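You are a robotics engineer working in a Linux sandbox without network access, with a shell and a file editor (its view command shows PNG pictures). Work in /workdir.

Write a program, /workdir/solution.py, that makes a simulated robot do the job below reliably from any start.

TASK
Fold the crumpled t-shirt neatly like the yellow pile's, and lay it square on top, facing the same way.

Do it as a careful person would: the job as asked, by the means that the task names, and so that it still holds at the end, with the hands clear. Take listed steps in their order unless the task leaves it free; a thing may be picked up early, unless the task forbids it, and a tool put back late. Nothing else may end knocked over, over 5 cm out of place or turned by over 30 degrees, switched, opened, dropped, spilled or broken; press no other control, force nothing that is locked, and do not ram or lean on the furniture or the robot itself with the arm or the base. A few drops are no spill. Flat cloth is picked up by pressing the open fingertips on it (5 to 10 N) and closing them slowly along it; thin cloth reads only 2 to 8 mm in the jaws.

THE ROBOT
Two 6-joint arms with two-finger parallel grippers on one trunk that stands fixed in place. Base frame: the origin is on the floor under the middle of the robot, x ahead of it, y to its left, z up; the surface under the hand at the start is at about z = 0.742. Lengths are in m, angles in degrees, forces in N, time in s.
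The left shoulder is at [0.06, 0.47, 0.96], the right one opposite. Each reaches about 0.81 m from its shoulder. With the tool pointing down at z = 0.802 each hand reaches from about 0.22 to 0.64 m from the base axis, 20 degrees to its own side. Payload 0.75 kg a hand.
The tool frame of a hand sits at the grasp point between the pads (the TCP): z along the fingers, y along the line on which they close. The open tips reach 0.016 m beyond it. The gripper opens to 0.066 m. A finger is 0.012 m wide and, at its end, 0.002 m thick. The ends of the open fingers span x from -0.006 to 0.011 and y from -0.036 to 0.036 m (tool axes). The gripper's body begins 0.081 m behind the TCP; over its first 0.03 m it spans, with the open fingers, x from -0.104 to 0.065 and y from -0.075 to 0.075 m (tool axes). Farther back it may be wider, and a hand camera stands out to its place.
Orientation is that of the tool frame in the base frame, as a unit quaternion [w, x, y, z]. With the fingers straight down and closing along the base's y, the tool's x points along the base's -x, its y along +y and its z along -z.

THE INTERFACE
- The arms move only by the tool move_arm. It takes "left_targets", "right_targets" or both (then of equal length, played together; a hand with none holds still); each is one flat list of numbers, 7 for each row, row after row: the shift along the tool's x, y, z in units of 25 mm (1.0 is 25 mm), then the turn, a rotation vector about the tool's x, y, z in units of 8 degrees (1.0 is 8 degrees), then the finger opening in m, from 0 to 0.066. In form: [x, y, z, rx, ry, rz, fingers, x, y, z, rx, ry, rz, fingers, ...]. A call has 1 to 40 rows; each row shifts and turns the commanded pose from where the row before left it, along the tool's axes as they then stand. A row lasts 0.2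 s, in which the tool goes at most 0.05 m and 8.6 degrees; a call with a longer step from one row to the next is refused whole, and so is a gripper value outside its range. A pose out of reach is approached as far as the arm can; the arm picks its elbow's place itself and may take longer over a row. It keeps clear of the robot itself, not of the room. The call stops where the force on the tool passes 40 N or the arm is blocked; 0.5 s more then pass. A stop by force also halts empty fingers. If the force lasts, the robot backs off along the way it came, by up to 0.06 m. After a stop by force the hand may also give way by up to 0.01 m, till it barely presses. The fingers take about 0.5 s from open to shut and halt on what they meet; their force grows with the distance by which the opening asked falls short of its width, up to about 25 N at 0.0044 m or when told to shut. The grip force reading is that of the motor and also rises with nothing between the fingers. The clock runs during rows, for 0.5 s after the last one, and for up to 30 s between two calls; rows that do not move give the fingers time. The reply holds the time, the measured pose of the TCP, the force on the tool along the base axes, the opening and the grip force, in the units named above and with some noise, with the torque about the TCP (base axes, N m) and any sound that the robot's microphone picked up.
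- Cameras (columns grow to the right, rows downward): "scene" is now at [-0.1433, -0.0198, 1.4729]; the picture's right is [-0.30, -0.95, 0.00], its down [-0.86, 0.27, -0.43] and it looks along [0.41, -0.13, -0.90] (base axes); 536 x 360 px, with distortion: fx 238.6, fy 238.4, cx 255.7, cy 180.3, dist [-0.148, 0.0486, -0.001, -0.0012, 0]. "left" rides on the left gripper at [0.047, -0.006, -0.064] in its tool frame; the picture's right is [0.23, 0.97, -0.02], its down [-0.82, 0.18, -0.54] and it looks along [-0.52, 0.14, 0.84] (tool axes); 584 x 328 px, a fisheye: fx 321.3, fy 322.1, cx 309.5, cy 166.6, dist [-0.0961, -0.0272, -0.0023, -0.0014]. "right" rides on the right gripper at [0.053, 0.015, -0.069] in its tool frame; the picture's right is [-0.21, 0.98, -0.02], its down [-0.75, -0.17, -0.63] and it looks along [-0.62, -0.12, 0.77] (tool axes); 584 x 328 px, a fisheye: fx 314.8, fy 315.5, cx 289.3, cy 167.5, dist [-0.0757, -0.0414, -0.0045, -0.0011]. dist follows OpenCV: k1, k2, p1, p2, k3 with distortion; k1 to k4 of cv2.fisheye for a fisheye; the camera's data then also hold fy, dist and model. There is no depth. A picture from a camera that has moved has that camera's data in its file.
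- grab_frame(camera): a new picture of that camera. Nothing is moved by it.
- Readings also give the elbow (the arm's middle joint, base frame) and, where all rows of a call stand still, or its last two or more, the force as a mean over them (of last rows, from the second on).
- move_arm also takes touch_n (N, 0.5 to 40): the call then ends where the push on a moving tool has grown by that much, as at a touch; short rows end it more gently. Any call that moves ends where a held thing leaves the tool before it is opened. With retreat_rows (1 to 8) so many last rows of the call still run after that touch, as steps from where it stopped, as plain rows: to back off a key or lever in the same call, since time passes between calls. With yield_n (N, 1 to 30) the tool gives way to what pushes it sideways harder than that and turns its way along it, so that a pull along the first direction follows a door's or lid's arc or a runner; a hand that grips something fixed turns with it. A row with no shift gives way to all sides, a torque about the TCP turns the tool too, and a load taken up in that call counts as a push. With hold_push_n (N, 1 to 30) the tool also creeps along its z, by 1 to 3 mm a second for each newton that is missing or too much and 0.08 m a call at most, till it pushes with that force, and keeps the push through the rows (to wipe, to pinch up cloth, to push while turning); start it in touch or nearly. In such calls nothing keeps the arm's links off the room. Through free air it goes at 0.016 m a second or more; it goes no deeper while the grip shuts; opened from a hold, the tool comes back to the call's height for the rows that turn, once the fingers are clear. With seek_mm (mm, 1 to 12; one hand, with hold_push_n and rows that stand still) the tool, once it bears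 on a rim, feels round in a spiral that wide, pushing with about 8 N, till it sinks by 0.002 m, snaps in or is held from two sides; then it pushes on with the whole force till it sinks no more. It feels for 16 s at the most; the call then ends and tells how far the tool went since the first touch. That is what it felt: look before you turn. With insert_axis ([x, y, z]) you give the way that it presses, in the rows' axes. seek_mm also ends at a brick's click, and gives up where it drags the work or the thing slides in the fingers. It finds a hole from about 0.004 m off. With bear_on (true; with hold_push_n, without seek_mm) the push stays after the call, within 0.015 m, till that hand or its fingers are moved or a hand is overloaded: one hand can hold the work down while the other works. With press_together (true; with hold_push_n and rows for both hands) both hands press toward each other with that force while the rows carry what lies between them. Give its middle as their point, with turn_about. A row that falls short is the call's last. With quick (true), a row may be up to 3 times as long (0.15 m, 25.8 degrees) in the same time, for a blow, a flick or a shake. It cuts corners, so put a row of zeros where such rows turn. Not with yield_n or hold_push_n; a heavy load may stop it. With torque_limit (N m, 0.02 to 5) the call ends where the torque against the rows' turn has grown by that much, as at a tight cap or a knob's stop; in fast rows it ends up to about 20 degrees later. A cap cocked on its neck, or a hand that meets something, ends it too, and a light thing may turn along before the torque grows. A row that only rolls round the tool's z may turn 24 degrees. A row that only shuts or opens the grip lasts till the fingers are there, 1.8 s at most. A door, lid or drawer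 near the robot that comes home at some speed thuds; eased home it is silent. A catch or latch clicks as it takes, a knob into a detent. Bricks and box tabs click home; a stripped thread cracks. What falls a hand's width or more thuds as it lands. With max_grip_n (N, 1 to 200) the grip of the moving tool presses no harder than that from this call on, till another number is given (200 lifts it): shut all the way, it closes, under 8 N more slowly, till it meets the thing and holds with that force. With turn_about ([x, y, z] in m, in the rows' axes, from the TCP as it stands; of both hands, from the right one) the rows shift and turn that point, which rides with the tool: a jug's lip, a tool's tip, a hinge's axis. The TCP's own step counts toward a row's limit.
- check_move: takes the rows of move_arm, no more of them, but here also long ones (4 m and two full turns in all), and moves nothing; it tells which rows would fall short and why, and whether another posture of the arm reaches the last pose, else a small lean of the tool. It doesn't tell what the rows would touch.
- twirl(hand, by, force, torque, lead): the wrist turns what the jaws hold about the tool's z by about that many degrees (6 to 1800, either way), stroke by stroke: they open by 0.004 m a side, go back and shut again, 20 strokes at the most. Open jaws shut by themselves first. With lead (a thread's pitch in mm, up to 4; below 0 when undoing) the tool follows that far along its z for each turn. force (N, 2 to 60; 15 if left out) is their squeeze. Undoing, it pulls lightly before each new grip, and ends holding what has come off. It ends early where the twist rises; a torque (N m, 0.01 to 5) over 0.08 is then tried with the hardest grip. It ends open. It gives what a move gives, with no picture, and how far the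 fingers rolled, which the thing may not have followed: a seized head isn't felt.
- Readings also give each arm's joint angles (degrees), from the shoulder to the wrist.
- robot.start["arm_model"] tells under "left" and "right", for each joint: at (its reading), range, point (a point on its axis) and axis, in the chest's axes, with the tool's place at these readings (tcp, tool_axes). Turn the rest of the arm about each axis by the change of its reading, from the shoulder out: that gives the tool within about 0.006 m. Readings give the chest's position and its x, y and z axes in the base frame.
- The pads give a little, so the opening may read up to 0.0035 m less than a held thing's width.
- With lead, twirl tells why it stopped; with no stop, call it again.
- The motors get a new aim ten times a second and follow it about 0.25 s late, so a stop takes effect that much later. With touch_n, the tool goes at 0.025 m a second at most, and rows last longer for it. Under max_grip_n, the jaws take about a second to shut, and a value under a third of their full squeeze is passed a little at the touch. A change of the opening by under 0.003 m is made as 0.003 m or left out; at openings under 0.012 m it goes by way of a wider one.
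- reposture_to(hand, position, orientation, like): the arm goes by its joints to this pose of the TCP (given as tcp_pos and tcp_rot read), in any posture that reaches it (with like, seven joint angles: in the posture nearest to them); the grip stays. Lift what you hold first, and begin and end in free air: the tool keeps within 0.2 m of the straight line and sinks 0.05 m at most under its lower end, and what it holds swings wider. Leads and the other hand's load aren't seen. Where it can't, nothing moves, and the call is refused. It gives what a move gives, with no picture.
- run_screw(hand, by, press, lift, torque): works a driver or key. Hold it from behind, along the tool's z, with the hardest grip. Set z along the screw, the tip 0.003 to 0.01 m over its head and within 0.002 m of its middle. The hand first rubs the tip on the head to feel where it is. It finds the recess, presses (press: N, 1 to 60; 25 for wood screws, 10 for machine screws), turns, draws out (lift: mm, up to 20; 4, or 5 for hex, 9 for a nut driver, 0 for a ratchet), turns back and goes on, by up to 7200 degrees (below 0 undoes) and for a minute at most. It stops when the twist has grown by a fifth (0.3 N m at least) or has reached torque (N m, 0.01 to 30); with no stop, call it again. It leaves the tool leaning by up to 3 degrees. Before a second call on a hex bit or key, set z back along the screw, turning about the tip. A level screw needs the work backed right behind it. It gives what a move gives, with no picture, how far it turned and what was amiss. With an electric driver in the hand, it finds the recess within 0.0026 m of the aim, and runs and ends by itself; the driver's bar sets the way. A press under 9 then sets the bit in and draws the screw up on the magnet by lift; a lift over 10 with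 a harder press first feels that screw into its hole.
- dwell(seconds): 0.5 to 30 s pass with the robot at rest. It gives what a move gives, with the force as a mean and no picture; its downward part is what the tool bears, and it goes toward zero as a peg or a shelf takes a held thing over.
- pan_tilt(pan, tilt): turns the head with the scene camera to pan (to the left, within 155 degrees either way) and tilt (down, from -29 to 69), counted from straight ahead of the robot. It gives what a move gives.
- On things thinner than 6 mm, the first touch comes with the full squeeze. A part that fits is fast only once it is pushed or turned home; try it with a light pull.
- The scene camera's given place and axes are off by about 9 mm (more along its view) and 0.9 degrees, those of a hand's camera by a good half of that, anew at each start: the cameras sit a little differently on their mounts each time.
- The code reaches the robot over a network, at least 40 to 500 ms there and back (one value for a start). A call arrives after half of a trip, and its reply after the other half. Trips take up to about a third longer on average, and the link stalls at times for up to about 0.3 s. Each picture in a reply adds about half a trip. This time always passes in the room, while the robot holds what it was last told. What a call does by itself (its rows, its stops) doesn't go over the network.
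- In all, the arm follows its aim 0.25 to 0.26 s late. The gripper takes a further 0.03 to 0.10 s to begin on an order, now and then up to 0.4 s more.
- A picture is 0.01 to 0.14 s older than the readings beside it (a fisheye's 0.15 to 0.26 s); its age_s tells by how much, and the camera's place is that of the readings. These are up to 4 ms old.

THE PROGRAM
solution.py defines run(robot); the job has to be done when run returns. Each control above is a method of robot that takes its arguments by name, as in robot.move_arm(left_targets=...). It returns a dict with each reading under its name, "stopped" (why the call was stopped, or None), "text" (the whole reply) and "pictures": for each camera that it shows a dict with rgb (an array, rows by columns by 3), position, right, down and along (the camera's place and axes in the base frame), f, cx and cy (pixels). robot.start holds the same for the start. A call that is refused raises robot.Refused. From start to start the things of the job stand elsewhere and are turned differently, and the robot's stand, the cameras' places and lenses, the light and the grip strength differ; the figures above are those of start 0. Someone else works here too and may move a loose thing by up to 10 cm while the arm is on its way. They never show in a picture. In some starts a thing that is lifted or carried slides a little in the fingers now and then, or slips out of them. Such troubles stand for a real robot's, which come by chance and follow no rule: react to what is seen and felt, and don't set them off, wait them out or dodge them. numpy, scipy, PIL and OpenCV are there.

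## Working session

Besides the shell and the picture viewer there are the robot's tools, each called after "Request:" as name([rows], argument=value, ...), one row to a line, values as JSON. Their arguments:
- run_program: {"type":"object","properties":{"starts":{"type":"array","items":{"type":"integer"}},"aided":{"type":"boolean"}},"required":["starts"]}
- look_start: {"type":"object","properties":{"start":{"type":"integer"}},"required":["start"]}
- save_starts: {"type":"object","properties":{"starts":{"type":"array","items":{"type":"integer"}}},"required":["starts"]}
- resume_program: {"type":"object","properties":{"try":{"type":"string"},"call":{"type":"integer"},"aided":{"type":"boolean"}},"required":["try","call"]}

Start 0 reads:
t: 0.0
left_tcp_pos: [0.3645, 0.2042, 0.9958]
left_tcp_rot: [-0.008, 0.001, 1.0, 0.007]
left_ft_force: [0.6, -0.5, -0.3]
left_moment: [0.02, 0.02, 0.0]
left_gripper_width: 0.066
left_grasp_force: 0.1
left_joint angles: [41.1, 10.4, 0.0, 89.0, 0.0, 81.9, 41.0]
left_elbow: [0.1451, 0.3959, 1.2438]
right_tcp_pos: [0.3234, -0.1422, 1.0186]
right_tcp_rot: [-0.006, -0.002, 1.0, -0.009]
right_ft_force: [0.5, -0.8, -0.3]
right_moment: [0.01, 0.02, 0.01]
right_gripper_width: 0.066
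right_grasp_force: 0.0
right_joint angles: [51.3, 13.0, 0.0, 80.9, 0.0, 87.4, 51.0]
right_elbow: [0.1389, -0.3719, 1.2389]
chest position: [-0.0, -0.0001, 0.96]
chest axes: [[1.0, 0.0, 0.0], [0.0, 1.0, 0.0], [0.0, 0.0, 1.0]]
head pan, tilt: [-17.3, 64.6]
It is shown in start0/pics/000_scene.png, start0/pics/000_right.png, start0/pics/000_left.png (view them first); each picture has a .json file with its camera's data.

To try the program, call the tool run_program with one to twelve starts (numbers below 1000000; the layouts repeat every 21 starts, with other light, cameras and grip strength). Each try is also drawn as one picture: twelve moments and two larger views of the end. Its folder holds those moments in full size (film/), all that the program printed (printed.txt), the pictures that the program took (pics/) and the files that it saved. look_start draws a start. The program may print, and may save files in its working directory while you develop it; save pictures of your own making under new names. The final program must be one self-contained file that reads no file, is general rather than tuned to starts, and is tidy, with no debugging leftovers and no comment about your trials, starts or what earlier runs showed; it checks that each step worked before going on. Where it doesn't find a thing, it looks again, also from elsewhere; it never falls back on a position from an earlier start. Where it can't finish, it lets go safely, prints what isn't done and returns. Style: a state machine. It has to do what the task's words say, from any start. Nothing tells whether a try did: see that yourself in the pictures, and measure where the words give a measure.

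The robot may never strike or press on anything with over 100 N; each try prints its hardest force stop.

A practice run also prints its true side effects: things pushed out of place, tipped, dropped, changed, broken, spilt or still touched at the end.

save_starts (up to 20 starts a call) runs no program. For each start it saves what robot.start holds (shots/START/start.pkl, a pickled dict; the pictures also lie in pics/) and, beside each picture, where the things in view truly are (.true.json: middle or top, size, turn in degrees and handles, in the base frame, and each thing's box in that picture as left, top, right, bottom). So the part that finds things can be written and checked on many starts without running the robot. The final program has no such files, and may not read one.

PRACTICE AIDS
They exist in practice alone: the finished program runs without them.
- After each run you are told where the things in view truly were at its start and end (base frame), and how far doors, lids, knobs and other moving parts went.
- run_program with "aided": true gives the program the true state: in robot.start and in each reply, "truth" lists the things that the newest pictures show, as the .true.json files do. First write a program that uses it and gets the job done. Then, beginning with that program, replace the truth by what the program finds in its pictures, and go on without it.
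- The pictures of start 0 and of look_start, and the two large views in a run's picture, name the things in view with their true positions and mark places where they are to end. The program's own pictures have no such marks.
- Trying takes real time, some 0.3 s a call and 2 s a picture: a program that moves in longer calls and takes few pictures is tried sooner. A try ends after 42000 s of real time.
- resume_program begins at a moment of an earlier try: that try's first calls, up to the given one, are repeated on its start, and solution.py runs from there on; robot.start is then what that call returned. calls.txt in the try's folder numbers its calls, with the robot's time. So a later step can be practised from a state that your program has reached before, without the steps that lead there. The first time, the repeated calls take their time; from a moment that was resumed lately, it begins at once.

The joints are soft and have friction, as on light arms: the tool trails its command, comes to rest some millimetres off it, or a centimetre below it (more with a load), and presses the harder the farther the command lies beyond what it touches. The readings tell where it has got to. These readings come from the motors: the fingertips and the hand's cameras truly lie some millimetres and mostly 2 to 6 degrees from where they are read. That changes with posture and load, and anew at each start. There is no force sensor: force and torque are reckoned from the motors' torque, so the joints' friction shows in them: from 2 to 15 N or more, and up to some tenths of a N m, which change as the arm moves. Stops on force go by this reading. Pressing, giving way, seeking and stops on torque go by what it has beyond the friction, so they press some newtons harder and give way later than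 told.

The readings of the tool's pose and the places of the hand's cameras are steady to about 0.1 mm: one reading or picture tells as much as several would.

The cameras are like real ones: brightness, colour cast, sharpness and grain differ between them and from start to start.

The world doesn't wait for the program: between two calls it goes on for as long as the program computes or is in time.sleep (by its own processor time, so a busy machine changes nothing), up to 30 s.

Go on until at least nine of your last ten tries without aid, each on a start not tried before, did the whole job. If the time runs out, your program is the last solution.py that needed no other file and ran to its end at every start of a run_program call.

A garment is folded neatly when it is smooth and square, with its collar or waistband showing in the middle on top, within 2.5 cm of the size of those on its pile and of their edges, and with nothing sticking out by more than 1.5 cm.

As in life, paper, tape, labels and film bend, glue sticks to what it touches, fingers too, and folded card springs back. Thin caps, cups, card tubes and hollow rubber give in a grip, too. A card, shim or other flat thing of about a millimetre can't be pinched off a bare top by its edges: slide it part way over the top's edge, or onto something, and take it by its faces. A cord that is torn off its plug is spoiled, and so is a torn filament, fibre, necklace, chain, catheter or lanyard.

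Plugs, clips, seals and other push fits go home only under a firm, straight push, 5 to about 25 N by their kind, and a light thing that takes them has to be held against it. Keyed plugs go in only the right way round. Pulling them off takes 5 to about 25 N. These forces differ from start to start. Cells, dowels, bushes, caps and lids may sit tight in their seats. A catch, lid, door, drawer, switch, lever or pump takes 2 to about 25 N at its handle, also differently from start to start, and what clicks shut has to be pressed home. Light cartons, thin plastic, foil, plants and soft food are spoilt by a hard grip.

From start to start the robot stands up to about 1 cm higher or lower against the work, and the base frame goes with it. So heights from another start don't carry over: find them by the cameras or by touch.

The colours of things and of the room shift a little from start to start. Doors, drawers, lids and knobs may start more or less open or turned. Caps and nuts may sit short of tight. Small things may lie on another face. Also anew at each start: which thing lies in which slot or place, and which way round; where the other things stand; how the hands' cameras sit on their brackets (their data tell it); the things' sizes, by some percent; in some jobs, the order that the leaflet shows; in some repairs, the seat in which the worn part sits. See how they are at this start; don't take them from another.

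```bash
cd /workdir; ls -laR . | head -50; cat start0/pics/*.json; nproc; free -g; python3 -c "import numpy, scipy, cv2; print(numpy.__version__, scipy.__version__, cv2.__version__)"
```

```text
.:
total 16
drwxr-xr-x  4 agent agent 4096 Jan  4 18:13 .
drwxr-xr-x 22 root  root  4096 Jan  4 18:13 ..
drwxr-xr-x  2 agent agent 4096 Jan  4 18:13 pics
drwxr-xr-x  3 agent agent 4096 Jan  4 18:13 start0

./pics:
total 8
drwxr-xr-x 2 agent agent 4096 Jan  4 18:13 .
drwxr-xr-x 4 agent agent 4096 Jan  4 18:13 ..

./start0:
total 12
drwxr-xr-x 3 agent agent 4096 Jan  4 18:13 .
drwxr-xr-x 4 agent agent 4096 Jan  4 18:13 ..
drwxr-xr-x 2 agent agent 4096 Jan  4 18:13 pics

./start0/pics:
total 756
drwxr-xr-x 2 agent agent   4096 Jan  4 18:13 .
drwxr-xr-x 3 agent agent   4096 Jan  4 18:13 ..
-rw-r--r-- 1 agent agent    277 Jan  1  1970 000_left.json
-rw-r--r-- 1 agent agent 219347 Jan  1  1970 000_left.png
-rw-r--r-- 1 agent agent    278 Jan  1  1970 000_right.json
-rw-r--r-- 1 agent agent 253720 Jan  1  1970 000_right.png
-rw-r--r-- 1 agent agent    276 Jan  1  1970 000_scene.json
-rw-r--r-- 1 agent agent 275495 Jan  1  1970 000_scene.png
{"position": [0.3191, 0.1971, 1.0603], "right": [-0.2237, 0.9738, 0.0393], "down": [0.8304, 0.1692, 0.5308], "along": [0.5103, 0.1513, -0.8465], "f": 321.3, "cx": 309.5, "cy": 166.6, "fy": 322.1, "dist": [-0.0961, -0.0272, -0.0023, -0.0014], "model": "fisheye", "age_s": 0.177}{"position": [0.2709, -0.1263, 1.0886], "right": [0.2031, 0.9792, -0.001], "down": [0.7633, -0.1577, 0.6265], "along": [0.6133, -0.128, -0.7795], "f": 314.8, "cx": 289.3, "cy": 167.5, "fy": 315.5, "dist": [-0.0757, -0.0414, -0.0045, -0.0011], "model": "fisheye", "age_s": 0.197}{"position": [-0.1433, -0.0198, 1.4729], "right": [-0.297, -0.9549, 0.0], "down": [-0.8625, 0.2683, -0.429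], "along": [0.4096, -0.1274, -0.9033], "f": 238.6, "cx": 255.7, "cy": 180.3, "fy": 238.4, "dist": [-0.148, 0.0486, -0.001, -0.0012, 0], "model": "radial", "age_s": 0.02}2
               total        used        free      shared  buff/cache   available
Mem:               3           0           3           0           0           3
Swap:              0           0           0
2.3.5 1.16.1 4.12.0
```

View /workdir/start0/pics/000_scene.png

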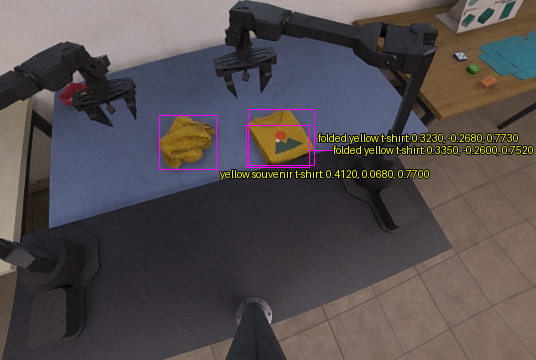

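View /workdir/start0/pics/000_right.png

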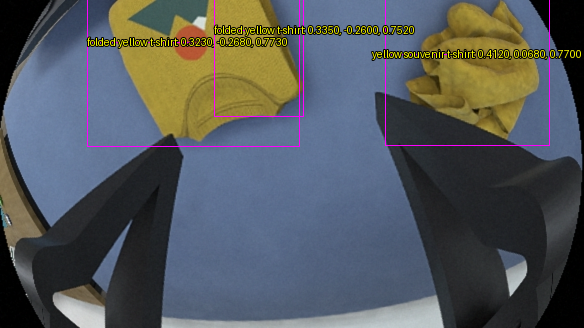

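View /workdir/start0/pics/000_left.png

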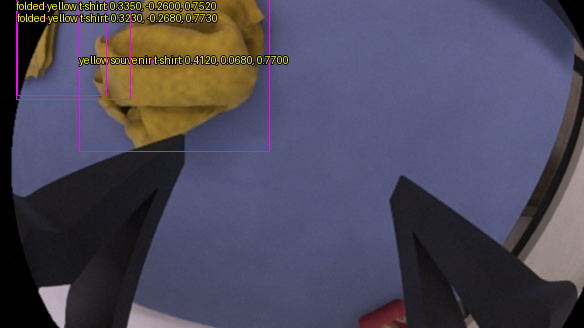

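Request:
save_starts(starts=[0,1,2,3,4,5,6,7,8,9,10,11,12,13,14,15,16,17,18,19])

```text
shots/0: start.pkl, pics/000_scene.true.json, pics/000_right.true.json, pics/000_left.true.json
shots/1: start.pkl, pics/000_scene.true.json, pics/000_right.true.json, pics/000_left.true.json
shots/2: start.pkl, pics/000_scene.true.json, pics/000_right.true.json, pics/000_left.true.json
shots/3: start.pkl, pics/000_scene.true.json, pics/000_right.true.json, pics/000_left.true.json
shots/4: start.pkl, pics/000_scene.true.json, pics/000_right.true.json, pics/000_left.true.json
shots/5: start.pkl, pics/000_scene.true.json, pics/000_right.true.json, pics/000_left.true.json
shots/6: start.pkl, pics/000_scene.true.json, pics/000_right.true.json, pics/000_left.true.json
shots/7: start.pkl, pics/000_scene.true.json, pics/000_right.true.json, pics/000_left.true.json
shots/8: start.pkl, pics/000_scene.true.json, pics/000_right.true.json, pics/000_left.true.json
shots/9: start.pkl, pics/000_scene.true.json, pics/000_right.true.json, pics/000_left.true.json
shots/10: start.pkl, pics/000_scene.true.json, pics/000_right.true.json, pics/000_left.true.json
shots/11: start.pkl, pics/000_scene.true.json, pics/000_right.true.json, pics/000_left.true.json
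shots/12: start.pkl, pics/000_scene.true.json, pics/000_right.true.json, pics/000_left.true.json
shots/13: start.pkl, pics/000_scene.true.json, pics/000_right.true.json, pics/000_left.true.json
shots/14: start.pkl, pics/000_scene.true.json, pics/000_right.true.json, pics/000_left.true.json
shots/15: start.pkl, pics/000_scene.true.json, pics/000_right.true.json, pics/000_left.true.json
shots/16: start.pkl, pics/000_scene.true.json, pics/000_right.true.json, pics/000_left.true.json
shots/17: start.pkl, pics/000_scene.true.json, pics/000_right.true.json, pics/000_left.true.json
shots/18: start.pkl, pics/000_scene.true.json, pics/000_right.true.json, pics/000_left.true.json
shots/19: start.pkl, pics/000_scene.true.json, pics/000_right.true.json, pics/000_left.true.json
```

```bash
cd /workdir; ls shots/0 shots/0/pics; cat shots/0/pics/000_scene.true.json; python3 -c "
import pickle
d=pickle.load(open('shots/0/start.pkl','rb'))
for k,v in d.items():
    if k=='pictures':
        for c,p in v.items(): print(c,{a:(b if a!='rgb' else b.shape) for a,b in p.items()})
    else: print(k,repr(v))
"
python3 -c "
import cv2,numpy as np
ims=[cv2.imread(f'shots/{i}/pics/000_scene.png') for i in range(20)]
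for i,m in enumerate(ims): cv2.putText(m,str(i),(5,20),0,0.7,(0,0,255),2)
cv2.imwrite('m1.png',np.vstack([np.hstack(ims[r*3:r*3+3]) for r in range(3)]))
cv2.imwrite('m2.png',np.vstack([np.hstack((ims+[ims[0]])[9+r*3:9+r*3+3]) for r in range(4)]))
"; pip list 2>/dev/null; which gcc g++ cc clang
```

```text
shots/0:
pics
start.pkl

shots/0/pics:
000_left.json
000_left.png
000_left.true.json
000_right.json
000_right.png
000_right.true.json
000_scene.json
000_scene.png
000_scene.true.json
{"time_s": 0.0, "things": [{"name": "yellow souvenir t-shirt", "centre": [0.412, 0.068, 0.77], "corners": [[0.307, 0.126, 0.755], [0.419, -0.044, 0.753], [0.536, 0.044, 0.749], [0.396, 0.166, 0.78]], "top_z": 0.815, "own_corners": [[0.347, 0.073, 0.744], [0.392, -0.007, 0.744], [0.427, -0.027, 0.743], [0.352, 0.14, 0.743]], "lies_open": 0.2, "neck": [0.514, 0.068, 0.744], "box": [159, 115, 216, 169]}, {"name": "folded yellow t-shirt", "centre": [0.323, -0.268, 0.773], "size": [0.189, 0.229, 0.021], "yaw": -83.0, "tilt": 0, "foot_top_z": [0.763, 0.784], "box": [248, 109, 314, 165]}, {"name": "folded yellow t-shirt", "centre": [0.335, -0.26, 0.752], "size": [0.189, 0.229, 0.021], "yaw": -86.0, "tilt": 0, "foot_top_z": [0.74, 0.764], "box": [246, 125, 309, 167]}]}stopped None
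text 't: 0.0\nleft_tcp_pos: [0.3645, 0.2042, 0.9958]\nleft_tcp_rot: [-0.008, 0.001, 1.0, 0.007]\nleft_ft_force: [0.6, -0.5, -0.3]\nleft_moment: [0.02, 0.02, 0.0]\nleft_gripper_width: 0.066\nleft_grasp_force: 0.1\nleft_joint angles: [41.1, 10.4, 0.0, 89.0, 0.0, 81.9, 41.0]\nleft_elbow: [0.1451, 0.3959, 1.2438]\nright_tcp_pos: [0.3234, -0.1422, 1.0186]\nright_tcp_rot: [-0.006, -0.002, 1.0, -0.009]\nright_ft_force: [0.5, -0.8, -0.3]\nright_moment: [0.01, 0.02, 0.01]\nright_gripper_width: 0.066\nright_grasp_force: 0.0\nright_joint angles: [51.3, 13.0, 0.0, 80.9, 0.0, 87.4, 51.0]\nright_elbow: [0.1389, -0.3719, 1.2389]\nchest position: [-0.0, -0.0001, 0.96]\nchest axes: [[1.0, 0.0, 0.0], [0.0, 1.0, 0.0], [0.0, 0.0, 1.0]]\nhead pan, tilt: [-17.3, 64.6]'
t 0.0
left_tcp_pos [0.3645, 0.2042, 0.9958]
left_tcp_rot [-0.008, 0.001, 1.0, 0.007]
left_ft_force [0.6, -0.5, -0.3]
left_moment [0.02, 0.02, 0.0]
left_gripper_width 0.066
left_grasp_force 0.1
left_joint angles [41.1, 10.4, 0.0, 89.0, 0.0, 81.9, 41.0]
left_elbow [0.1451, 0.3959, 1.2438]
right_tcp_pos [0.3234, -0.1422, 1.0186]
right_tcp_rot [-0.006, -0.002, 1.0, -0.009]
right_ft_force [0.5, -0.8, -0.3]
right_moment [0.01, 0.02, 0.01]
right_gripper_width 0.066
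right_grasp_force 0.0
right_joint angles [51.3, 13.0, 0.0, 80.9, 0.0, 87.4, 51.0]
right_elbow [0.1389, -0.3719, 1.2389]
chest position [-0.0, -0.0001, 0.96]
chest axes [[1.0, 0.0, 0.0], [0.0, 1.0, 0.0], [0.0, 0.0, 1.0]]
head pan, tilt [-17.3, 64.6]
scene {'position': array([-0.1433, -0.0198,  1.4729]), 'right': array([-0.297 , -0.9549,  0.    ]), 'down': array([-0.8625,  0.2683, -0.429 ]), 'along': array([ 0.4096, -0.1274, -0.9033]), 'f': 238.6, 'cx': 255.7, 'cy': 180.3, 'fy': 238.4, 'dist': array([-0.148 ,  0.0486, -0.001 , -0.0012,  0.    ]), 'model': 'radial', 'age_s': 0.02, 'rgb': (360, 536, 3)}
right {'position': array([ 0.2709, -0.1263,  1.0886]), 'right': array([ 0.2031,  0.9792, -0.001 ]), 'down': array([ 0.7633, -0.1577,  0.6265]), 'along': array([ 0.6133, -0.128 , -0.7795]), 'f': 314.8, 'cx': 289.3, 'cy': 167.5, 'fy': 315.5, 'dist': array([-0.0757, -0.0414, -0.0045, -0.0011]), 'model': 'fisheye', 'age_s': 0.197, 'rgb': (328, 584, 3)}
left {'position': array([0.3191, 0.1971, 1.0603]), 'right': array([-0.2237,  0.9738,  0.0393]), 'down': array([0.8304, 0.1692, 0.5308]), 'along': array([ 0.5103,  0.1513, -0.8465]), 'f': 321.3, 'cx': 309.5, 'cy': 166.6, 'fy': 322.1, 'dist': array([-0.0961, -0.0272, -0.0023, -0.0014]), 'model': 'fisheye', 'age_s': 0.177, 'rgb': (328, 584, 3)}
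arm_model {'left': {'at': [41.13, 10.41, 0.0, 88.97, 0.02, 81.92, 40.98], 'range': [[-175.0, 175.0], [-104.0, 70.0], [0.0, 0.0], [2.0, 178.0], [-175.0, 175.0], [-105.0, 126.0], [-175.0, 175.0]], 'point': [[0.06, 0.47, -0.0481], [0.06, 0.47, 0.0], [0.06, 0.47, 0.0], [0.1449, 0.3958, 0.2843], [0.2936, 0.266, 0.2517], [0.3679, 0.2011, 0.2354], [0.3661, 0.2027, 0.1307]], 'axis': [[0.0, 0.0, -1.0], [0.6577, 0.7533, 0.0], [0.0, 0.0, 0.0], [0.6577, 0.7533, 0.0], [-0.7432, 0.6489, 0.1629], [0.6577, 0.7533, -0.0004], [0.0173, -0.0146, 0.9997]], 'slides': [False, False, False, False, False, False, False], 'tcp': [0.3645, 0.2041, 0.0357], 'tool_axes': [[-0.9999, 0.0017, 0.0165], [0.0019, 0.9999, 0.0145], [-0.0165, 0.0146, -0.9998]]}, 'right': {'at': [51.27, 13.02, 0.0, 80.89, -0.03, 87.38, 51.02], 'range': [[-175.0, 175.0], [-104.0, 70.0], [0.0, 0.0], [2.0, 178.0], [-175.0, 175.0], [-105.0, 126.0], [-175.0, 175.0]], 'point': [[0.06, -0.47, -0.048], [0.06, -0.47, 0.0], [0.06, -0.47, 0.0], [0.1386, -0.372, 0.2789], [0.2634, -0.2163, 0.2652], [0.3258, -0.1385, 0.2584], [0.3244, -0.1404, 0.1537]], 'axis': [[0.0, 0.0, 1.0], [-0.7802, 0.6256, 0.0], [0.0, 0.0, 0.0], [-0.7802, 0.6256, 0.0], [0.6241, 0.7783, -0.0682], [-0.7802, 0.6256, -0.0006], [-0.0137, -0.018, -0.9997]], 'slides': [False, False, False, False, False, False, False], 'tcp': [0.3232, -0.1421, 0.0587], 'tool_axes': [[-0.9999, -0.0036, 0.0129], [-0.0039, 0.9998, -0.0179], [-0.0129, -0.018, -0.9998]]}}which: no gcc in (/usr/local/sbin:/usr/local/bin:/usr/sbin:/usr/bin:/sbin:/bin)
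which: no g++ in (/usr/local/sbin:/usr/local/bin:/usr/sbin:/usr/bin:/sbin:/bin)
which: no cc in (/usr/local/sbin:/usr/local/bin:/usr/sbin:/usr/bin:/sbin:/bin)
which: no clang in (/usr/local/sbin:/usr/local/bin:/usr/sbin:/usr/bin:/sbin:/bin)
```

View /workdir/m1.png

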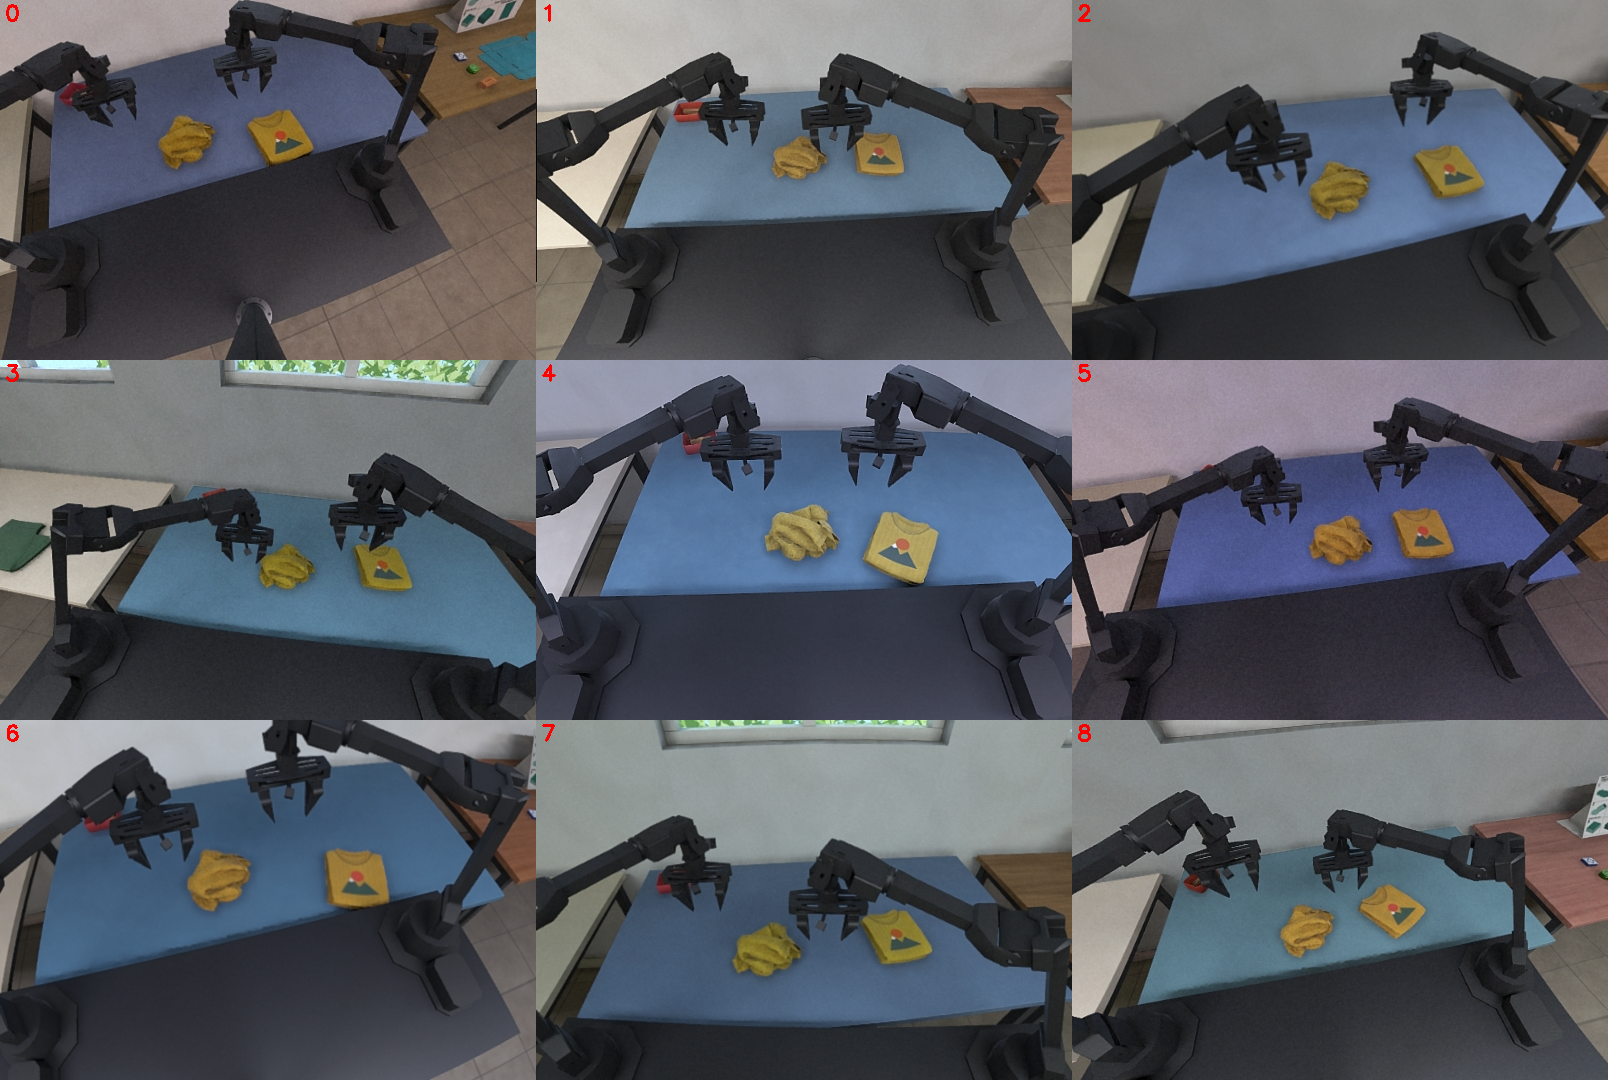

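View /workdir/m2.png

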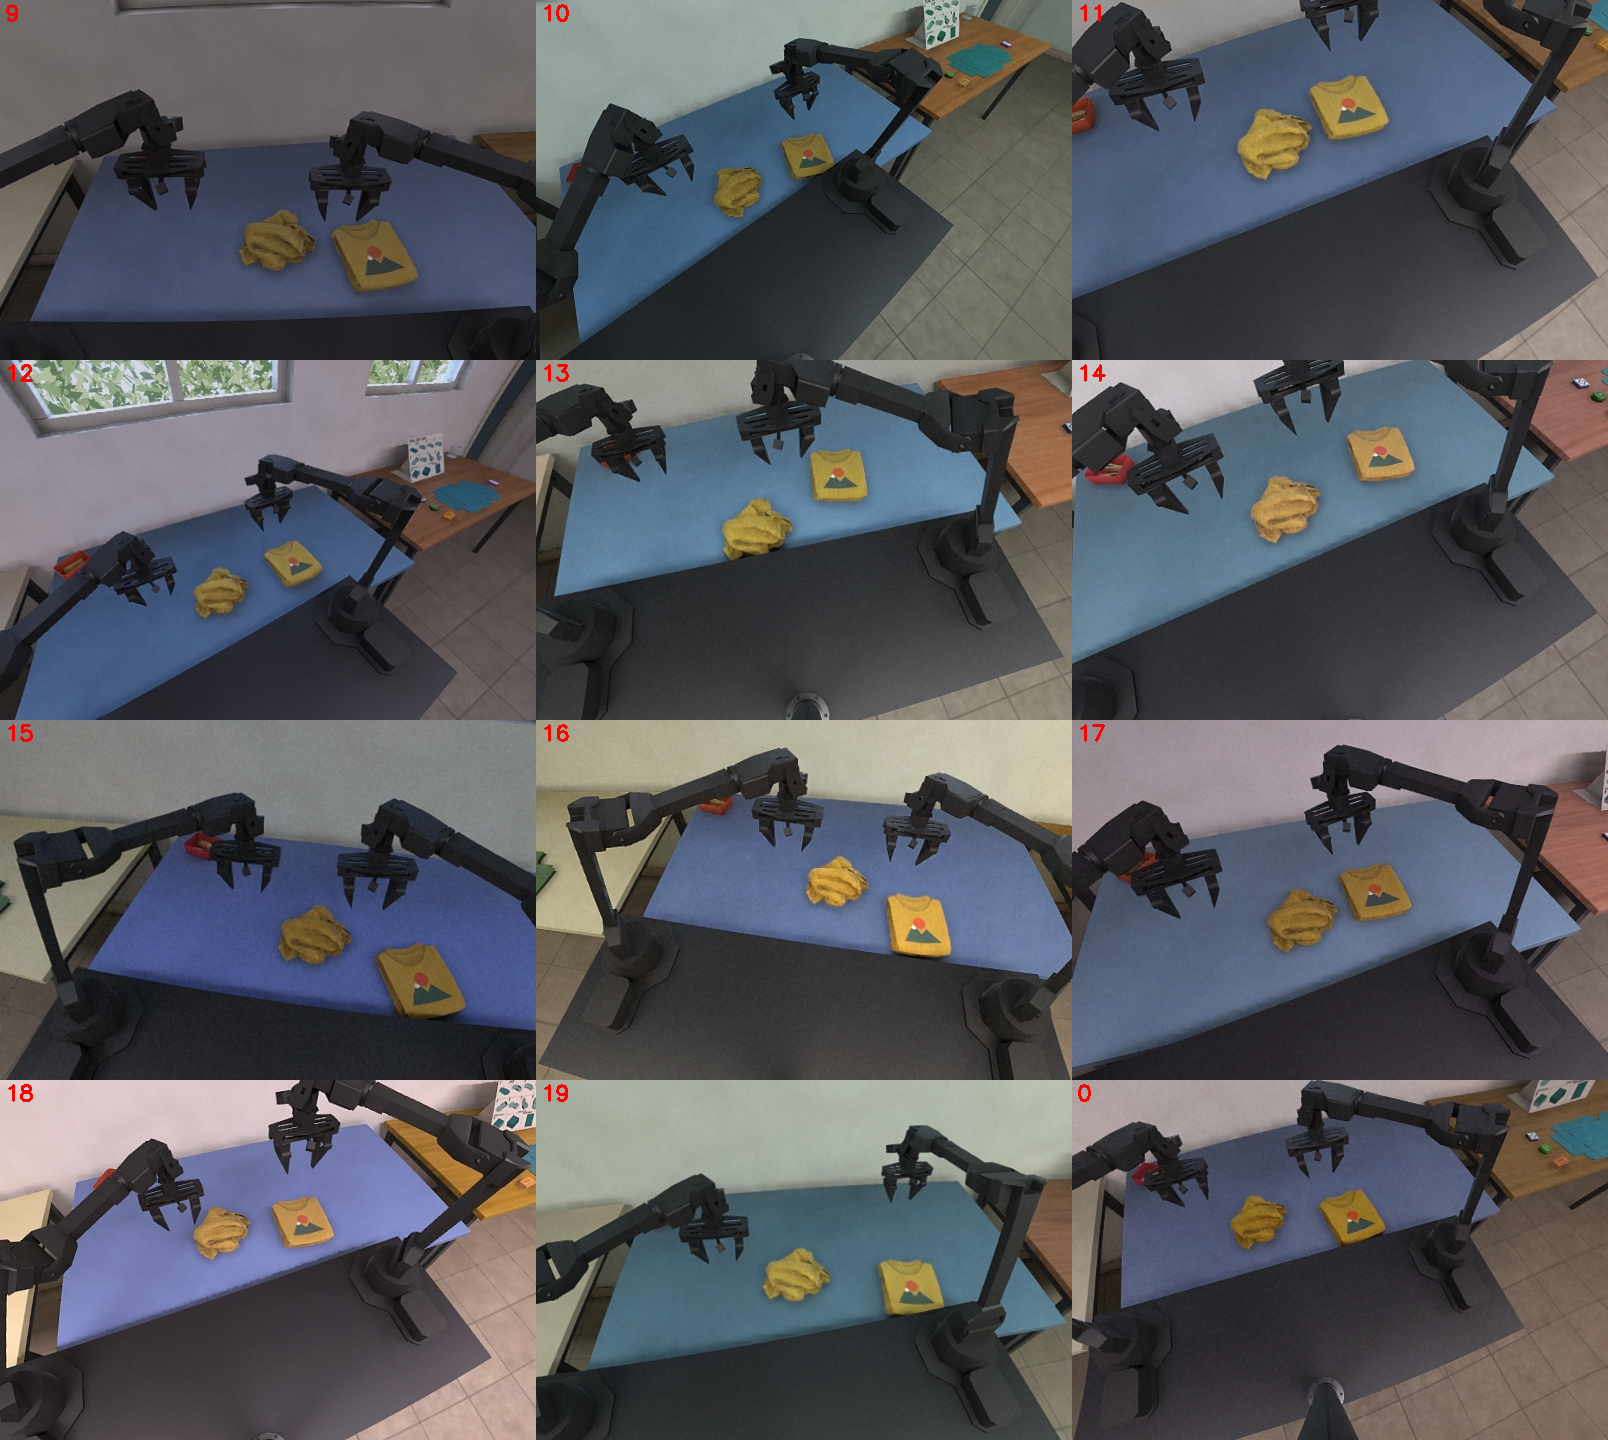

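Request:
look_start(start=12)

```text
t: 0.0
left_tcp_pos: [0.3513, 0.0168, 0.9666]
left_tcp_rot: [-0.007, 0.003, 1.0, 0.01]
left_ft_force: [-0.6, 1.0, -0.1]
left_moment: [0.01, -0.01, -0.01]
left_gripper_width: 0.0661
left_grasp_force: 0.0
left_joint angles: [57.3, 41.9, 0.0, 43.7, 0.0, 95.8, 56.9]
left_elbow: [0.1921, 0.264, 1.1441]
right_tcp_pos: [0.3767, -0.3784, 1.0422]
right_tcp_rot: [-0.01, -0.001, 1.0, -0.003]
right_ft_force: [0.4, -0.5, 1.2]
right_moment: [0.0, 0.0, 0.0]
right_gripper_width: 0.0661
right_grasp_force: 0.0
right_joint angles: [16.1, -4.7, 0.0, 99.0, 0.0, 87.0, 16.0]
right_elbow: [0.093, -0.4601, 1.264]
chest position: [-0.0, 0.0001, 0.96]
chest axes: [[1.0, 0.0, 0.0], [0.0, 1.0, 0.0], [0.0, 0.0, 1.0]]
head pan, tilt: [-32.0, 42.4]
pictures: runs/002_start12/pics/000_scene.png, runs/002_start12/pics/000_right.png, runs/002_start12/pics/000_left.png
```

View /workdir/runs/002_start12/pics/000_scene.png

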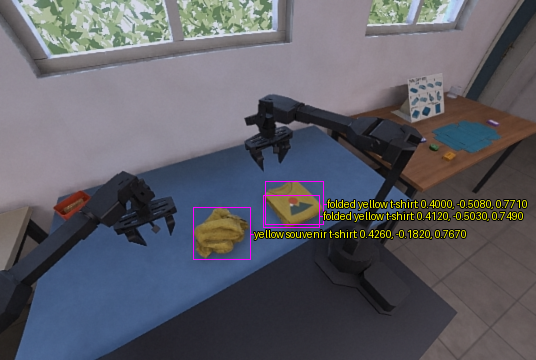

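```bash
mkdir -p /workdir/dev && cd /workdir && cat > dev/lib0.py <<'EOF'
import time, pickle
import numpy as np, cv2
from scipy.spatial.transform import Rotation as Rot, Slerp
np.set_printoptions(precision=4, suppress=True, linewidth=200)
SH={'left':np.array([0.06,0.47,0.96]),'right':np.array([0.06,-0.47,0.96])}
DOWN=np.diag([-1.,1,-1])
def q2R(q): return Rot.from_quat([q[1],q[2],q[3],q[0]]).as_matrix()
def Rz(a): return Rot.from_euler('z',a,degrees=True).as_matrix()
def ori(yaw=0,tilt=0,az=None):
    az=yaw if az is None else az
    ax=np.array([np.sin(np.radians(az)),-np.cos(np.radians(az)),0])
    return Rot.from_rotvec(ax*np.radians(tilt)).as_matrix()@Rz(yaw)@DOWN
def azim(h,p): return np.degrees(np.arctan2(p[1]-SH[h][1],p[0]-SH[h][0]))
class Bot:
    def __init__(s,robot):
        s.r=robot; s.last=robot.start; s.n=0
        s.cmd={h:s.pose(h) for h in SH}; s.g={h:min(0.066,s.last[h+'_gripper_width']) for h in SH}
        for h in SH:
            if s.g[h]<0.02: s.g[h]=0
    def pose(s,h): return np.array(s.last[h+'_tcp_pos']),q2R(s.last[h+'_tcp_rot'])
    def move(s,*legs,step=0.045,turn=8.0,tag='',**kw):
        hands=[h for h in SH if any(h in l for l in legs)]
        rows={h:[] for h in hands}
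        for l in legs:
            n=l.get('n',1); goal={}
            for h in hands:
                p0,R0=s.cmd[h]; t=tuple(l.get(h,()))+(None,)*3
                p1=p0 if t[0] is None else np.array(t[0],float); R1=R0 if t[1] is None else t[1]; g1=s.g[h] if t[2] is None else t[2]
                rv=Rot.from_matrix(R0.T@R1).as_rotvec()
                goal[h]=(p1,rv,g1)
                n=max(n,int(np.ceil(np.linalg.norm(p1-p0)/l.get('step',step))),int(np.ceil(np.degrees(np.linalg.norm(rv))/turn)))
            for h in hands:
                p0,R=s.cmd[h]; p1,rv,g1=goal[h]; dR=Rot.from_rotvec(rv/n).as_matrix()
                for i in range(n):
                    rows[h].append([*(R.T@(p1-p0)/n/0.025),*(np.degrees(rv)/n/8),float(np.clip(s.g[h]+(g1-s.g[h])*(i+1)/n,0,0.066))]); R=R@dR
                s.cmd[h]=(p1,R); s.g[h]=g1
        N=len(rows[hands[0]])
        for i in range(0,N,40):
            t0=time.time()
            s.last=s.r.move_arm(**{h+'_targets':[float(v) for r in rows[h][i:i+40] for v in r] for h in hands},**kw)
            s.n+=1
            print(f"[{tag}] t={s.last['t']} real={time.time()-t0:.1f} rows={N} stopped={s.last['stopped']} pics={list(s.last.get('pictures',{}))}")
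            for h in hands:
                p,R=s.pose(h)
                print('   ',h,'cmd',s.cmd[h][0],'err',p-s.cmd[h][0],'rot',np.degrees(Rot.from_matrix(R@s.cmd[h][1].T).as_rotvec()).round(1),'F',s.last[h+'_ft_force'],'w',s.last[h+'_gripper_width'],s.last[h+'_grasp_force'],flush=True)
        return s.last
    def grab(s,c):
        t0=time.time(); r=s.r.grab_frame(camera=c); print('grab',c,round(time.time()-t0,1))
        for x in r.get('truth',[]) or []:
            if 'souv' in str(x): print('   TRUTH',x)
        return r
EOF
cat > dev/e1.py <<'EOF'
def run(robot):
    b=Bot(robot)
    print(robot.start.get('truth'))
    t0=time.time(); r=robot.pan_tilt(pan=0,tilt=52); print(r['text'],time.time()-t0, list(r))
    r=b.move({'left':([0.3,0.5,1.08],ori()),'right':([0.3,-0.5,1.08],ori())},tag='park'); print(r['text'])
    r=b.grab('scene'); print(r['text'],list(r))
    print(robot.check_move(left_targets=[0,0,0,0,0,0,0.066])['text'])
    print(robot.check_move(left_targets=[-30,0,0,0,0,0,0.066]))
    b.move({'left':([0.4,0.35,0.79],ori())},tag='above')
    for z in (0.775,0.765,0.76,0.755,0.75,0.745,0.74):
        b.move({'left':([0.4,0.35,z],)},tag='down')
    b.grab('left'); b.grab('scene')
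    b.move({'left':([0.4,0.35,0.79],ori())},tag='above')
    r=b.move({'left':([0.4,0.35,0.73],)},tag='touch',touch_n=5); print(r['text'])
    print(robot.check_move(left_targets=[0,0,0,0,0,0,0.066])['text'])
    b.cmd['left']=(b.pose('left')[0],b.cmd['left'][1])
    b.move({'left':([0.4,0.35,0.9],)},{'left':([0.41,0.07,0.9],ori(-40))},tag='over')
    b.grab('left')
    b.move({'left':([0.41,0.07,0.79],)},tag='down')
    b.grab('left')
    b.move({'left':(None,None,0),'n':4},tag='close')
    b.move({'left':([0.41,0.1,0.95],)},{'left':([0.45,0.15,1.3],ori(-40,70))},tag='lift')
    b.grab('scene');b.grab('left')
    b.move({'left':([0.5,-0.05,1.2],ori(-50,70))},{'left':([0.45,0.4,0.8],ori(-20,0))},tag='lay')
    b.move({'left':(None,None,0.066),'n':2},{'left':([0.3,0.5,1.08],ori())},tag='park')
    b.grab('scene')
EOF
cat dev/lib0.py dev/e1.py > solution.py
```

```text
(no output)
```

Request:
run_program(starts=[0], aided=true)

```text
start 0: the program ran to its end; ended at 38 s after 29 calls; force stops 1, the hardest at 42 N; side effects: none; picture: runs/003_start0/film.png
truly, at the start (base frame, m): yellow souvenir t-shirt middle [0.412, 0.068, 0.77], its own corners (two of the hem, then the upper outer ends) [[0.347, 0.073, 0.744], [0.392, -0.007, 0.744], [0.427, -0.027, 0.743], [0.352, 0.14, 0.743]], the middle of its top edge [0.514, 0.068, 0.744], 20% lying open; folded yellow t-shirt middle [0.323, -0.268, 0.773], turned -83.0 degrees; folded yellow t-shirt middle [0.335, -0.26, 0.752], turned -86.0 degrees
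truly, at the end (base frame, m): yellow souvenir t-shirt middle [0.446, 0.283, 0.759], its own corners (two of the hem, then the upper outer ends) [[0.538, 0.285, 0.773], [0.49, 0.341, 0.744], [0.533, 0.253, 0.746], [0.399, 0.096, 0.745]], the middle of its top edge [0.467, 0.155, 0.749], 33% lying open; folded yellow t-shirt middle [0.323, -0.268, 0.773], turned -83.0 degrees; folded yellow t-shirt middle [0.335, -0.26, 0.752], turned -86.0 degrees
.396, 0.166, 0.78]], 'top_z': 0.815, 'own_corners': [[0.347, 0.073, 0.744], [0.392, -0.007, 0.744], [0.427, -0.027, 0.743], [0.352, 0.14, 0.743]], 'lies_open': 0.2, 'neck': [0.514, 0.068, 0.744]}
[down] t=22.6 real=4.7 rows=3 stopped=None pics=[]
    left cmd [0.41 0.07 0.79] err [0.     0.0012 0.0035] rot [-0.1 -0.7  0.3] F [0.7, 0.3, 1.5] w 0.066 0.0
grab left 2.5
   TRUTH {'name': 'yellow souvenir t-shirt', 'centre': [0.412, 0.068, 0.765], 'corners': [[0.307, 0.125, 0.755], [0.418, -0.044, 0.752], [0.535, 0.044, 0.75], [0.376, 0.164, 0.748]], 'top_z': 0.807, 'own_corners': [[0.346, 0.073, 0.744], [0.392, -0.007, 0.744], [0.428, -0.027, 0.743], [0.352, 0.14, 0.743]], 'lies_open': 0.2, 'neck': [0.514, 0.068, 0.744]}
[close] t=26.1 real=43.6 rows=4 stopped=None pics=[]
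    left cmd [0.41 0.07 0.79] err [0.0003 0.0011 0.0023] rot [-0.3 -0.8  0.3] F [0.2, 0.2, 1.9] w 0.0082 24.8
[lift] t=29.4 real=37.9 rows=13 stopped=None pics=[]
    left cmd [0.45 0.15 1.3 ] err [-0.0039 -0.0014 -0.0158] rot [ 1.4  1.4 -0.1] F [0.4, 0.1, -1.7] w 0.008 24.2
grab scene 1.8
   TRUTH {'name': 'yellow souvenir t-shirt', 'centre': [0.457, 0.133, 1.131], 'corners': [[0.406, 0.055, 1.023], [0.483, 0.059, 1.154], [0.545, 0.176, 1.08], [0.406, 0.212, 0.942]], 'top_z': 1.316, 'own_corners': [[0.478, 0.06, 1.144], [0.505, 0.087, 1.241], [0.549, 0.141, 1.08], [0.409, 0.078, 0.933]], 'lies_open': 0.13, 'neck': [0.461, 0.121, 0.967]}
grab left 2.9
   TRUTH {'name': 'yellow souvenir t-shirt', 'centre': [0.457, 0.138, 1.129], 'corners': [[0.419, 0.079, 0.935], [0.481, 0.067, 1.153], [0.524, 0.151, 1.167], [0.433, 0.219, 0.952]], 'top_z': 1.315, 'own_corners': [[0.478, 0.066, 1.142], [0.506, 0.088, 1.241], [0.498, 0.162, 1.072], [0.419, 0.093, 0.927]], 'lies_open': 0.09, 'neck': [0.433, 0.115, 0.97]}
[lay] t=34.6 real=41.1 rows=20 stopped=None pics=[]
    left cmd [0.45 0.4  0.8 ] err [-0.0042  0.0003  0.0014] rot [-0.7 -0.2  0.3] F [-1.1, -0.2, 0.8] w 0.0076 24.0
[park] t=37.6 real=12.9 rows=10 stopped=None pics=[]
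    left cmd [0.3  0.5  1.08] err [-0.004   0.0023 -0.0053] rot [-0.7  0.6  0.1] F [0.0, 0.7, -1.3] w 0.0656 0.0
grab scene 0.7
   TRUTH {'name': 'yellow souvenir t-shirt', 'centre': [0.446, 0.283, 0.759], 'corners': [[0.325, 0.163, 0.751], [0.391, 0.089, 0.748], [0.514, 0.389, 0.751], [0.416, 0.419, 0.772]], 'top_z': 0.8, 'own_corners': [[0.538, 0.285, 0.773], [0.49, 0.341, 0.744], [0.533, 0.253, 0.746], [0.399, 0.096, 0.745]], 'lies_open': 0.33, 'neck': [0.467, 0.155, 0.749]}
```

```bash
cd /workdir; ls runs/003_start0 runs/003_start0/*/; grep -v TRUTH runs/003_start0/printed.txt | cut -c1-400 | grep -v -E "^(chest|head|right_|left_(elbow|moment|grasp))" | head -90; cat runs/003_start0/calls.txt | cut -c1-150 | head -8
```

```text
runs/003_start0:
calls.txt
film
film.png
pics
printed.txt
solution.py

runs/003_start0/film/:
00_0s.png
01_4s.png
02_9s.png
03_9s.png
04_14s.png
05_21s.png
06_26s.png
07_30s.png
08_38s.png
09_38s.png
10_38s.png
11_38s.png

runs/003_start0/pics/:
000_left.json
000_left.png
000_right.json
000_right.png
000_scene.json
000_scene.png
003_scene.json
003_scene.png
015_left.json
015_left.png
016_scene.json
016_scene.png
022_left.json
022_left.png
024_left.json
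024_left.png
028_scene.json
028_scene.png
029_left.json
029_left.png
033_scene.json
033_scene.png
[{'name': 'yellow souvenir t-shirt', 'centre': [0.412, 0.068, 0.77], 'corners': [[0.307, 0.126, 0.755], [0.419, -0.044, 0.753], [0.536, 0.044, 0.749], [0.396, 0.166, 0.78]], 'top_z': 0.815, 'own_corners': [[0.347, 0.073, 0.744], [0.392, -0.007, 0.744], [0.427, -0.027, 0.743], [0.352, 0.14, 0.743]], 'lies_open': 0.2, 'neck': [0.514, 0.068, 0.744]}, {'name': 'folded yellow t-shirt', 'centre': [0.323
t: 1.3
left_tcp_pos: [0.3642, 0.2044, 0.9959]
left_tcp_rot: [-0.009, 0.001, 1.0, 0.008]
left_ft_force: [-0.6, 0.3, -0.1]
left_gripper_width: 0.066
left_joint angles: [41.1, 10.4, 0.0, 89.0, 0.0, 82.0, 41.0]
[park] t=3.9 real=1.4 rows=9 stopped=None pics=[]
    left cmd [0.3  0.5  1.08] err [-0.0014 -0.0016 -0.0051] rot [-0.7  1.  -0.1] F [0.5, -0.2, -1.1] w 0.066 0.1
    right cmd [ 0.3  -0.5   1.08] err [-0.0043  0.0004 -0.0056] rot [ 1.1  1.1 -0.3] F [0.4, 0.2, -1.4] w 0.066 0.1
t: 3.9
left_tcp_pos: [0.2986, 0.4984, 1.0749]
left_tcp_rot: [-0.009, 0.001, 1.0, -0.006]
left_ft_force: [0.5, -0.2, -1.1]
left_gripper_width: 0.066
left_joint angles: [-7.3, -21.7, 0.0, 109.0, 0.6, 93.8, -7.4]
left joints allow a turn about the tool's z of: [160.0, -180.0]
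right joints allow a turn about the tool's z of: [180.0, -160.0]
grab scene 0.6
taken ['stopped', 'text', 'taken', 'truth', 'pictures']
every row is in reach
{'stopped': None, 'text': 'left hand would fall short: row 1 (row 1: the arm is stretched; short by 0.477 m and 0.0 degrees; no clear posture reaches the last pose from here)', 'left hand would fall short': 'row 1 (row 1: the arm is stretched; short by 0.477 m and 0.0 degrees; no clear posture reaches the last pose from here)', 'truth': [{'name': 'yellow souvenir t-shirt', 'centre': [0.412, 0.068,
[above] t=6.8 real=1.3 rows=8 stopped=None pics=[]
    left cmd [0.4  0.35 0.79] err [-0.0036 -0.0008  0.0018] rot [-0.3  0.3  0. ] F [-1.6, 1.4, -0.3] w 0.066 0.0
[down] t=7.6 real=0.5 rows=1 stopped=None pics=[]
    left cmd [0.4   0.35  0.775] err [-0.0009 -0.0018  0.003 ] rot [-0.5 -0.1  0. ] F [0.3, 0.2, 0.8] w 0.066 0.0
[down] t=8.5 real=0.5 rows=1 stopped=None pics=[]
    left cmd [0.4   0.35  0.765] err [-0.001  -0.0018  0.0027] rot [-0.3 -0.   0.1] F [-0.3, 0.5, 0.4] w 0.066 0.0
[down] t=9.4 real=0.5 rows=1 stopped=None pics=[]
    left cmd [0.4  0.35 0.76] err [-0.0005 -0.0018  0.0023] rot [-0.3 -0.   0.1] F [-0.8, 0.5, 0.8] w 0.066 0.0
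[down] t=10.3 real=0.7 rows=1 stopped=None pics=[]
    left cmd [0.4   0.35  0.755] err [-0.0006 -0.0019  0.0038] rot [-0.3 -0.1  0.1] F [-2.6, 1.0, 5.9] w 0.066 0.0
[down] t=11.2 real=0.5 rows=1 stopped=None pics=[]
    left cmd [0.4  0.35 0.75] err [-0.0004 -0.0018  0.0086] rot [-0.3 -0.1  0.1] F [-7.1, 2.3, 21.0] w 0.066 0.0
[down] t=12.0 real=0.6 rows=1 stopped=None pics=[]
    left cmd [0.4   0.35  0.745] err [-0.0002 -0.0018  0.0136] rot [-0.3 -0.1  0.2] F [-10.1, 4.0, 28.9] w 0.066 0.0
[down] t=13.2 real=0.7 rows=1 stopped=stopped in row 1 (left hand): the force on the tool passed its limit at 42 N (the readings are from after the stop); the commanded pose is now the measured one pics=[]
    left cmd [0.4  0.35 0.74] err [-0.0005 -0.0019  0.0187] rot [-0.3 -0.1  0.3] F [0.2, -0.3, 5.8] w 0.066 0.0
grab left 0.7
grab scene 0.5
[above] t=14.8 real=0.7 rows=2 stopped=None pics=[]
    left cmd [0.4  0.35 0.79] err [-0.0045 -0.0006  0.012 ] rot [-0.   0.8  0.1] F [-0.6, 0.6, -2.4] w 0.066 0.1
[touch] t=18.0 real=1.7 rows=2 stopped=stopped in row 2 (left hand): the force on the tool changed by as much as was asked; the commanded pose now lies on the row's line, as far along as the tool got pics=[]
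    left cmd [0.4  0.35 0.73] err [ 0.0017 -0.0023  0.0289] rot [-0.3 -0.2  0.1] F [-0.5, -0.6, -0.2] w 0.066 0.0
t: 18.0
left_tcp_pos: [0.4017, 0.3477, 0.7589]
left_tcp_rot: [0.002, -0.001, 1.0, -0.003]
left_ft_force: [-0.5, -0.6, -0.2]
left_gripper_width: 0.066
left_joint angles: [19.6, 26.4, 0.0, 117.9, 0.4, 35.4, 19.2]
left joints allow a turn about the tool's z of: [190.0, -150.0]
stops so far: 1, the hardest at 42 N
stopped in row 2 (left hand): the force on the tool changed by as much as was asked; the commanded pose now lies on the row's line, as far along as the tool got
every row is in reach
[over] t=21.1 real=1.6 rows=11 stopped=None pics=[]
    left cmd [0.41 0.07 0.9 ] err [-0.0026  0.0047 -0.0019] rot [ 0.3 -0.2  0.8] F [-2.6, 3.2, -0.6] w 0.066 0.1
grab left 0.7
[down] t=22.6 real=4.7 rows=3 stopped=None pics=[]
    left cmd [0.41 0.07 0.79] err [0.     0.0012 0.0035] rot [-0.1 -0.7  0.3] F [0.7, 0.3, 1.5] w 0.066 0.0
grab left 2.5
[close] t=26.1 real=43.6 rows=4 stopped=None pics=[]
    left cmd [0.41 0.07 0.79] err [0.0003 0.0011 0.0023] rot [-0.3 -0.8  0.3] F [0.2, 0.2, 1.9] w 0.0082 24.8
[lift] t=29.4 real=37.9 rows=13 stopped=None pics=[]
    left cmd [0.45 0.15 1.3 ] err [-0.0039 -0.0014 -0.0158] rot [ 1.4  1.4 -0.1] F [0.4, 0.1, -1.7] w 0.008 24.2
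grab scene 1.8
grab left 2.9
[lay] t=34.6 real=41.1 rows=20 stopped=None pics=[]
    left cmd [0.45 0.4  0.8 ] err [-0.0042  0.0003  0.0014] rot [-0.7 -0.2  0.3] F [-1.1, -0.2, 0.8] w 0.0076 24.0
[park] t=37.6 real=12.9 rows=10 stopped=None pics=[]
    left cmd [0.3  0.5  1.08] err [-0.004   0.0023 -0.0053] rot [-0.7  0.6  0.1] F [0.0, 0.7, -1.3] w 0.0656 0.0
grab scene 0.7
1 1.3 s pan_tilt
2 3.9 s move_arm
3 4.1 s grab_frame
4 4.3 s check_move
5 4.5 s check_move
6 6.8 s move_arm
7 7.6 s move_arm
8 8.5 s move_arm
```

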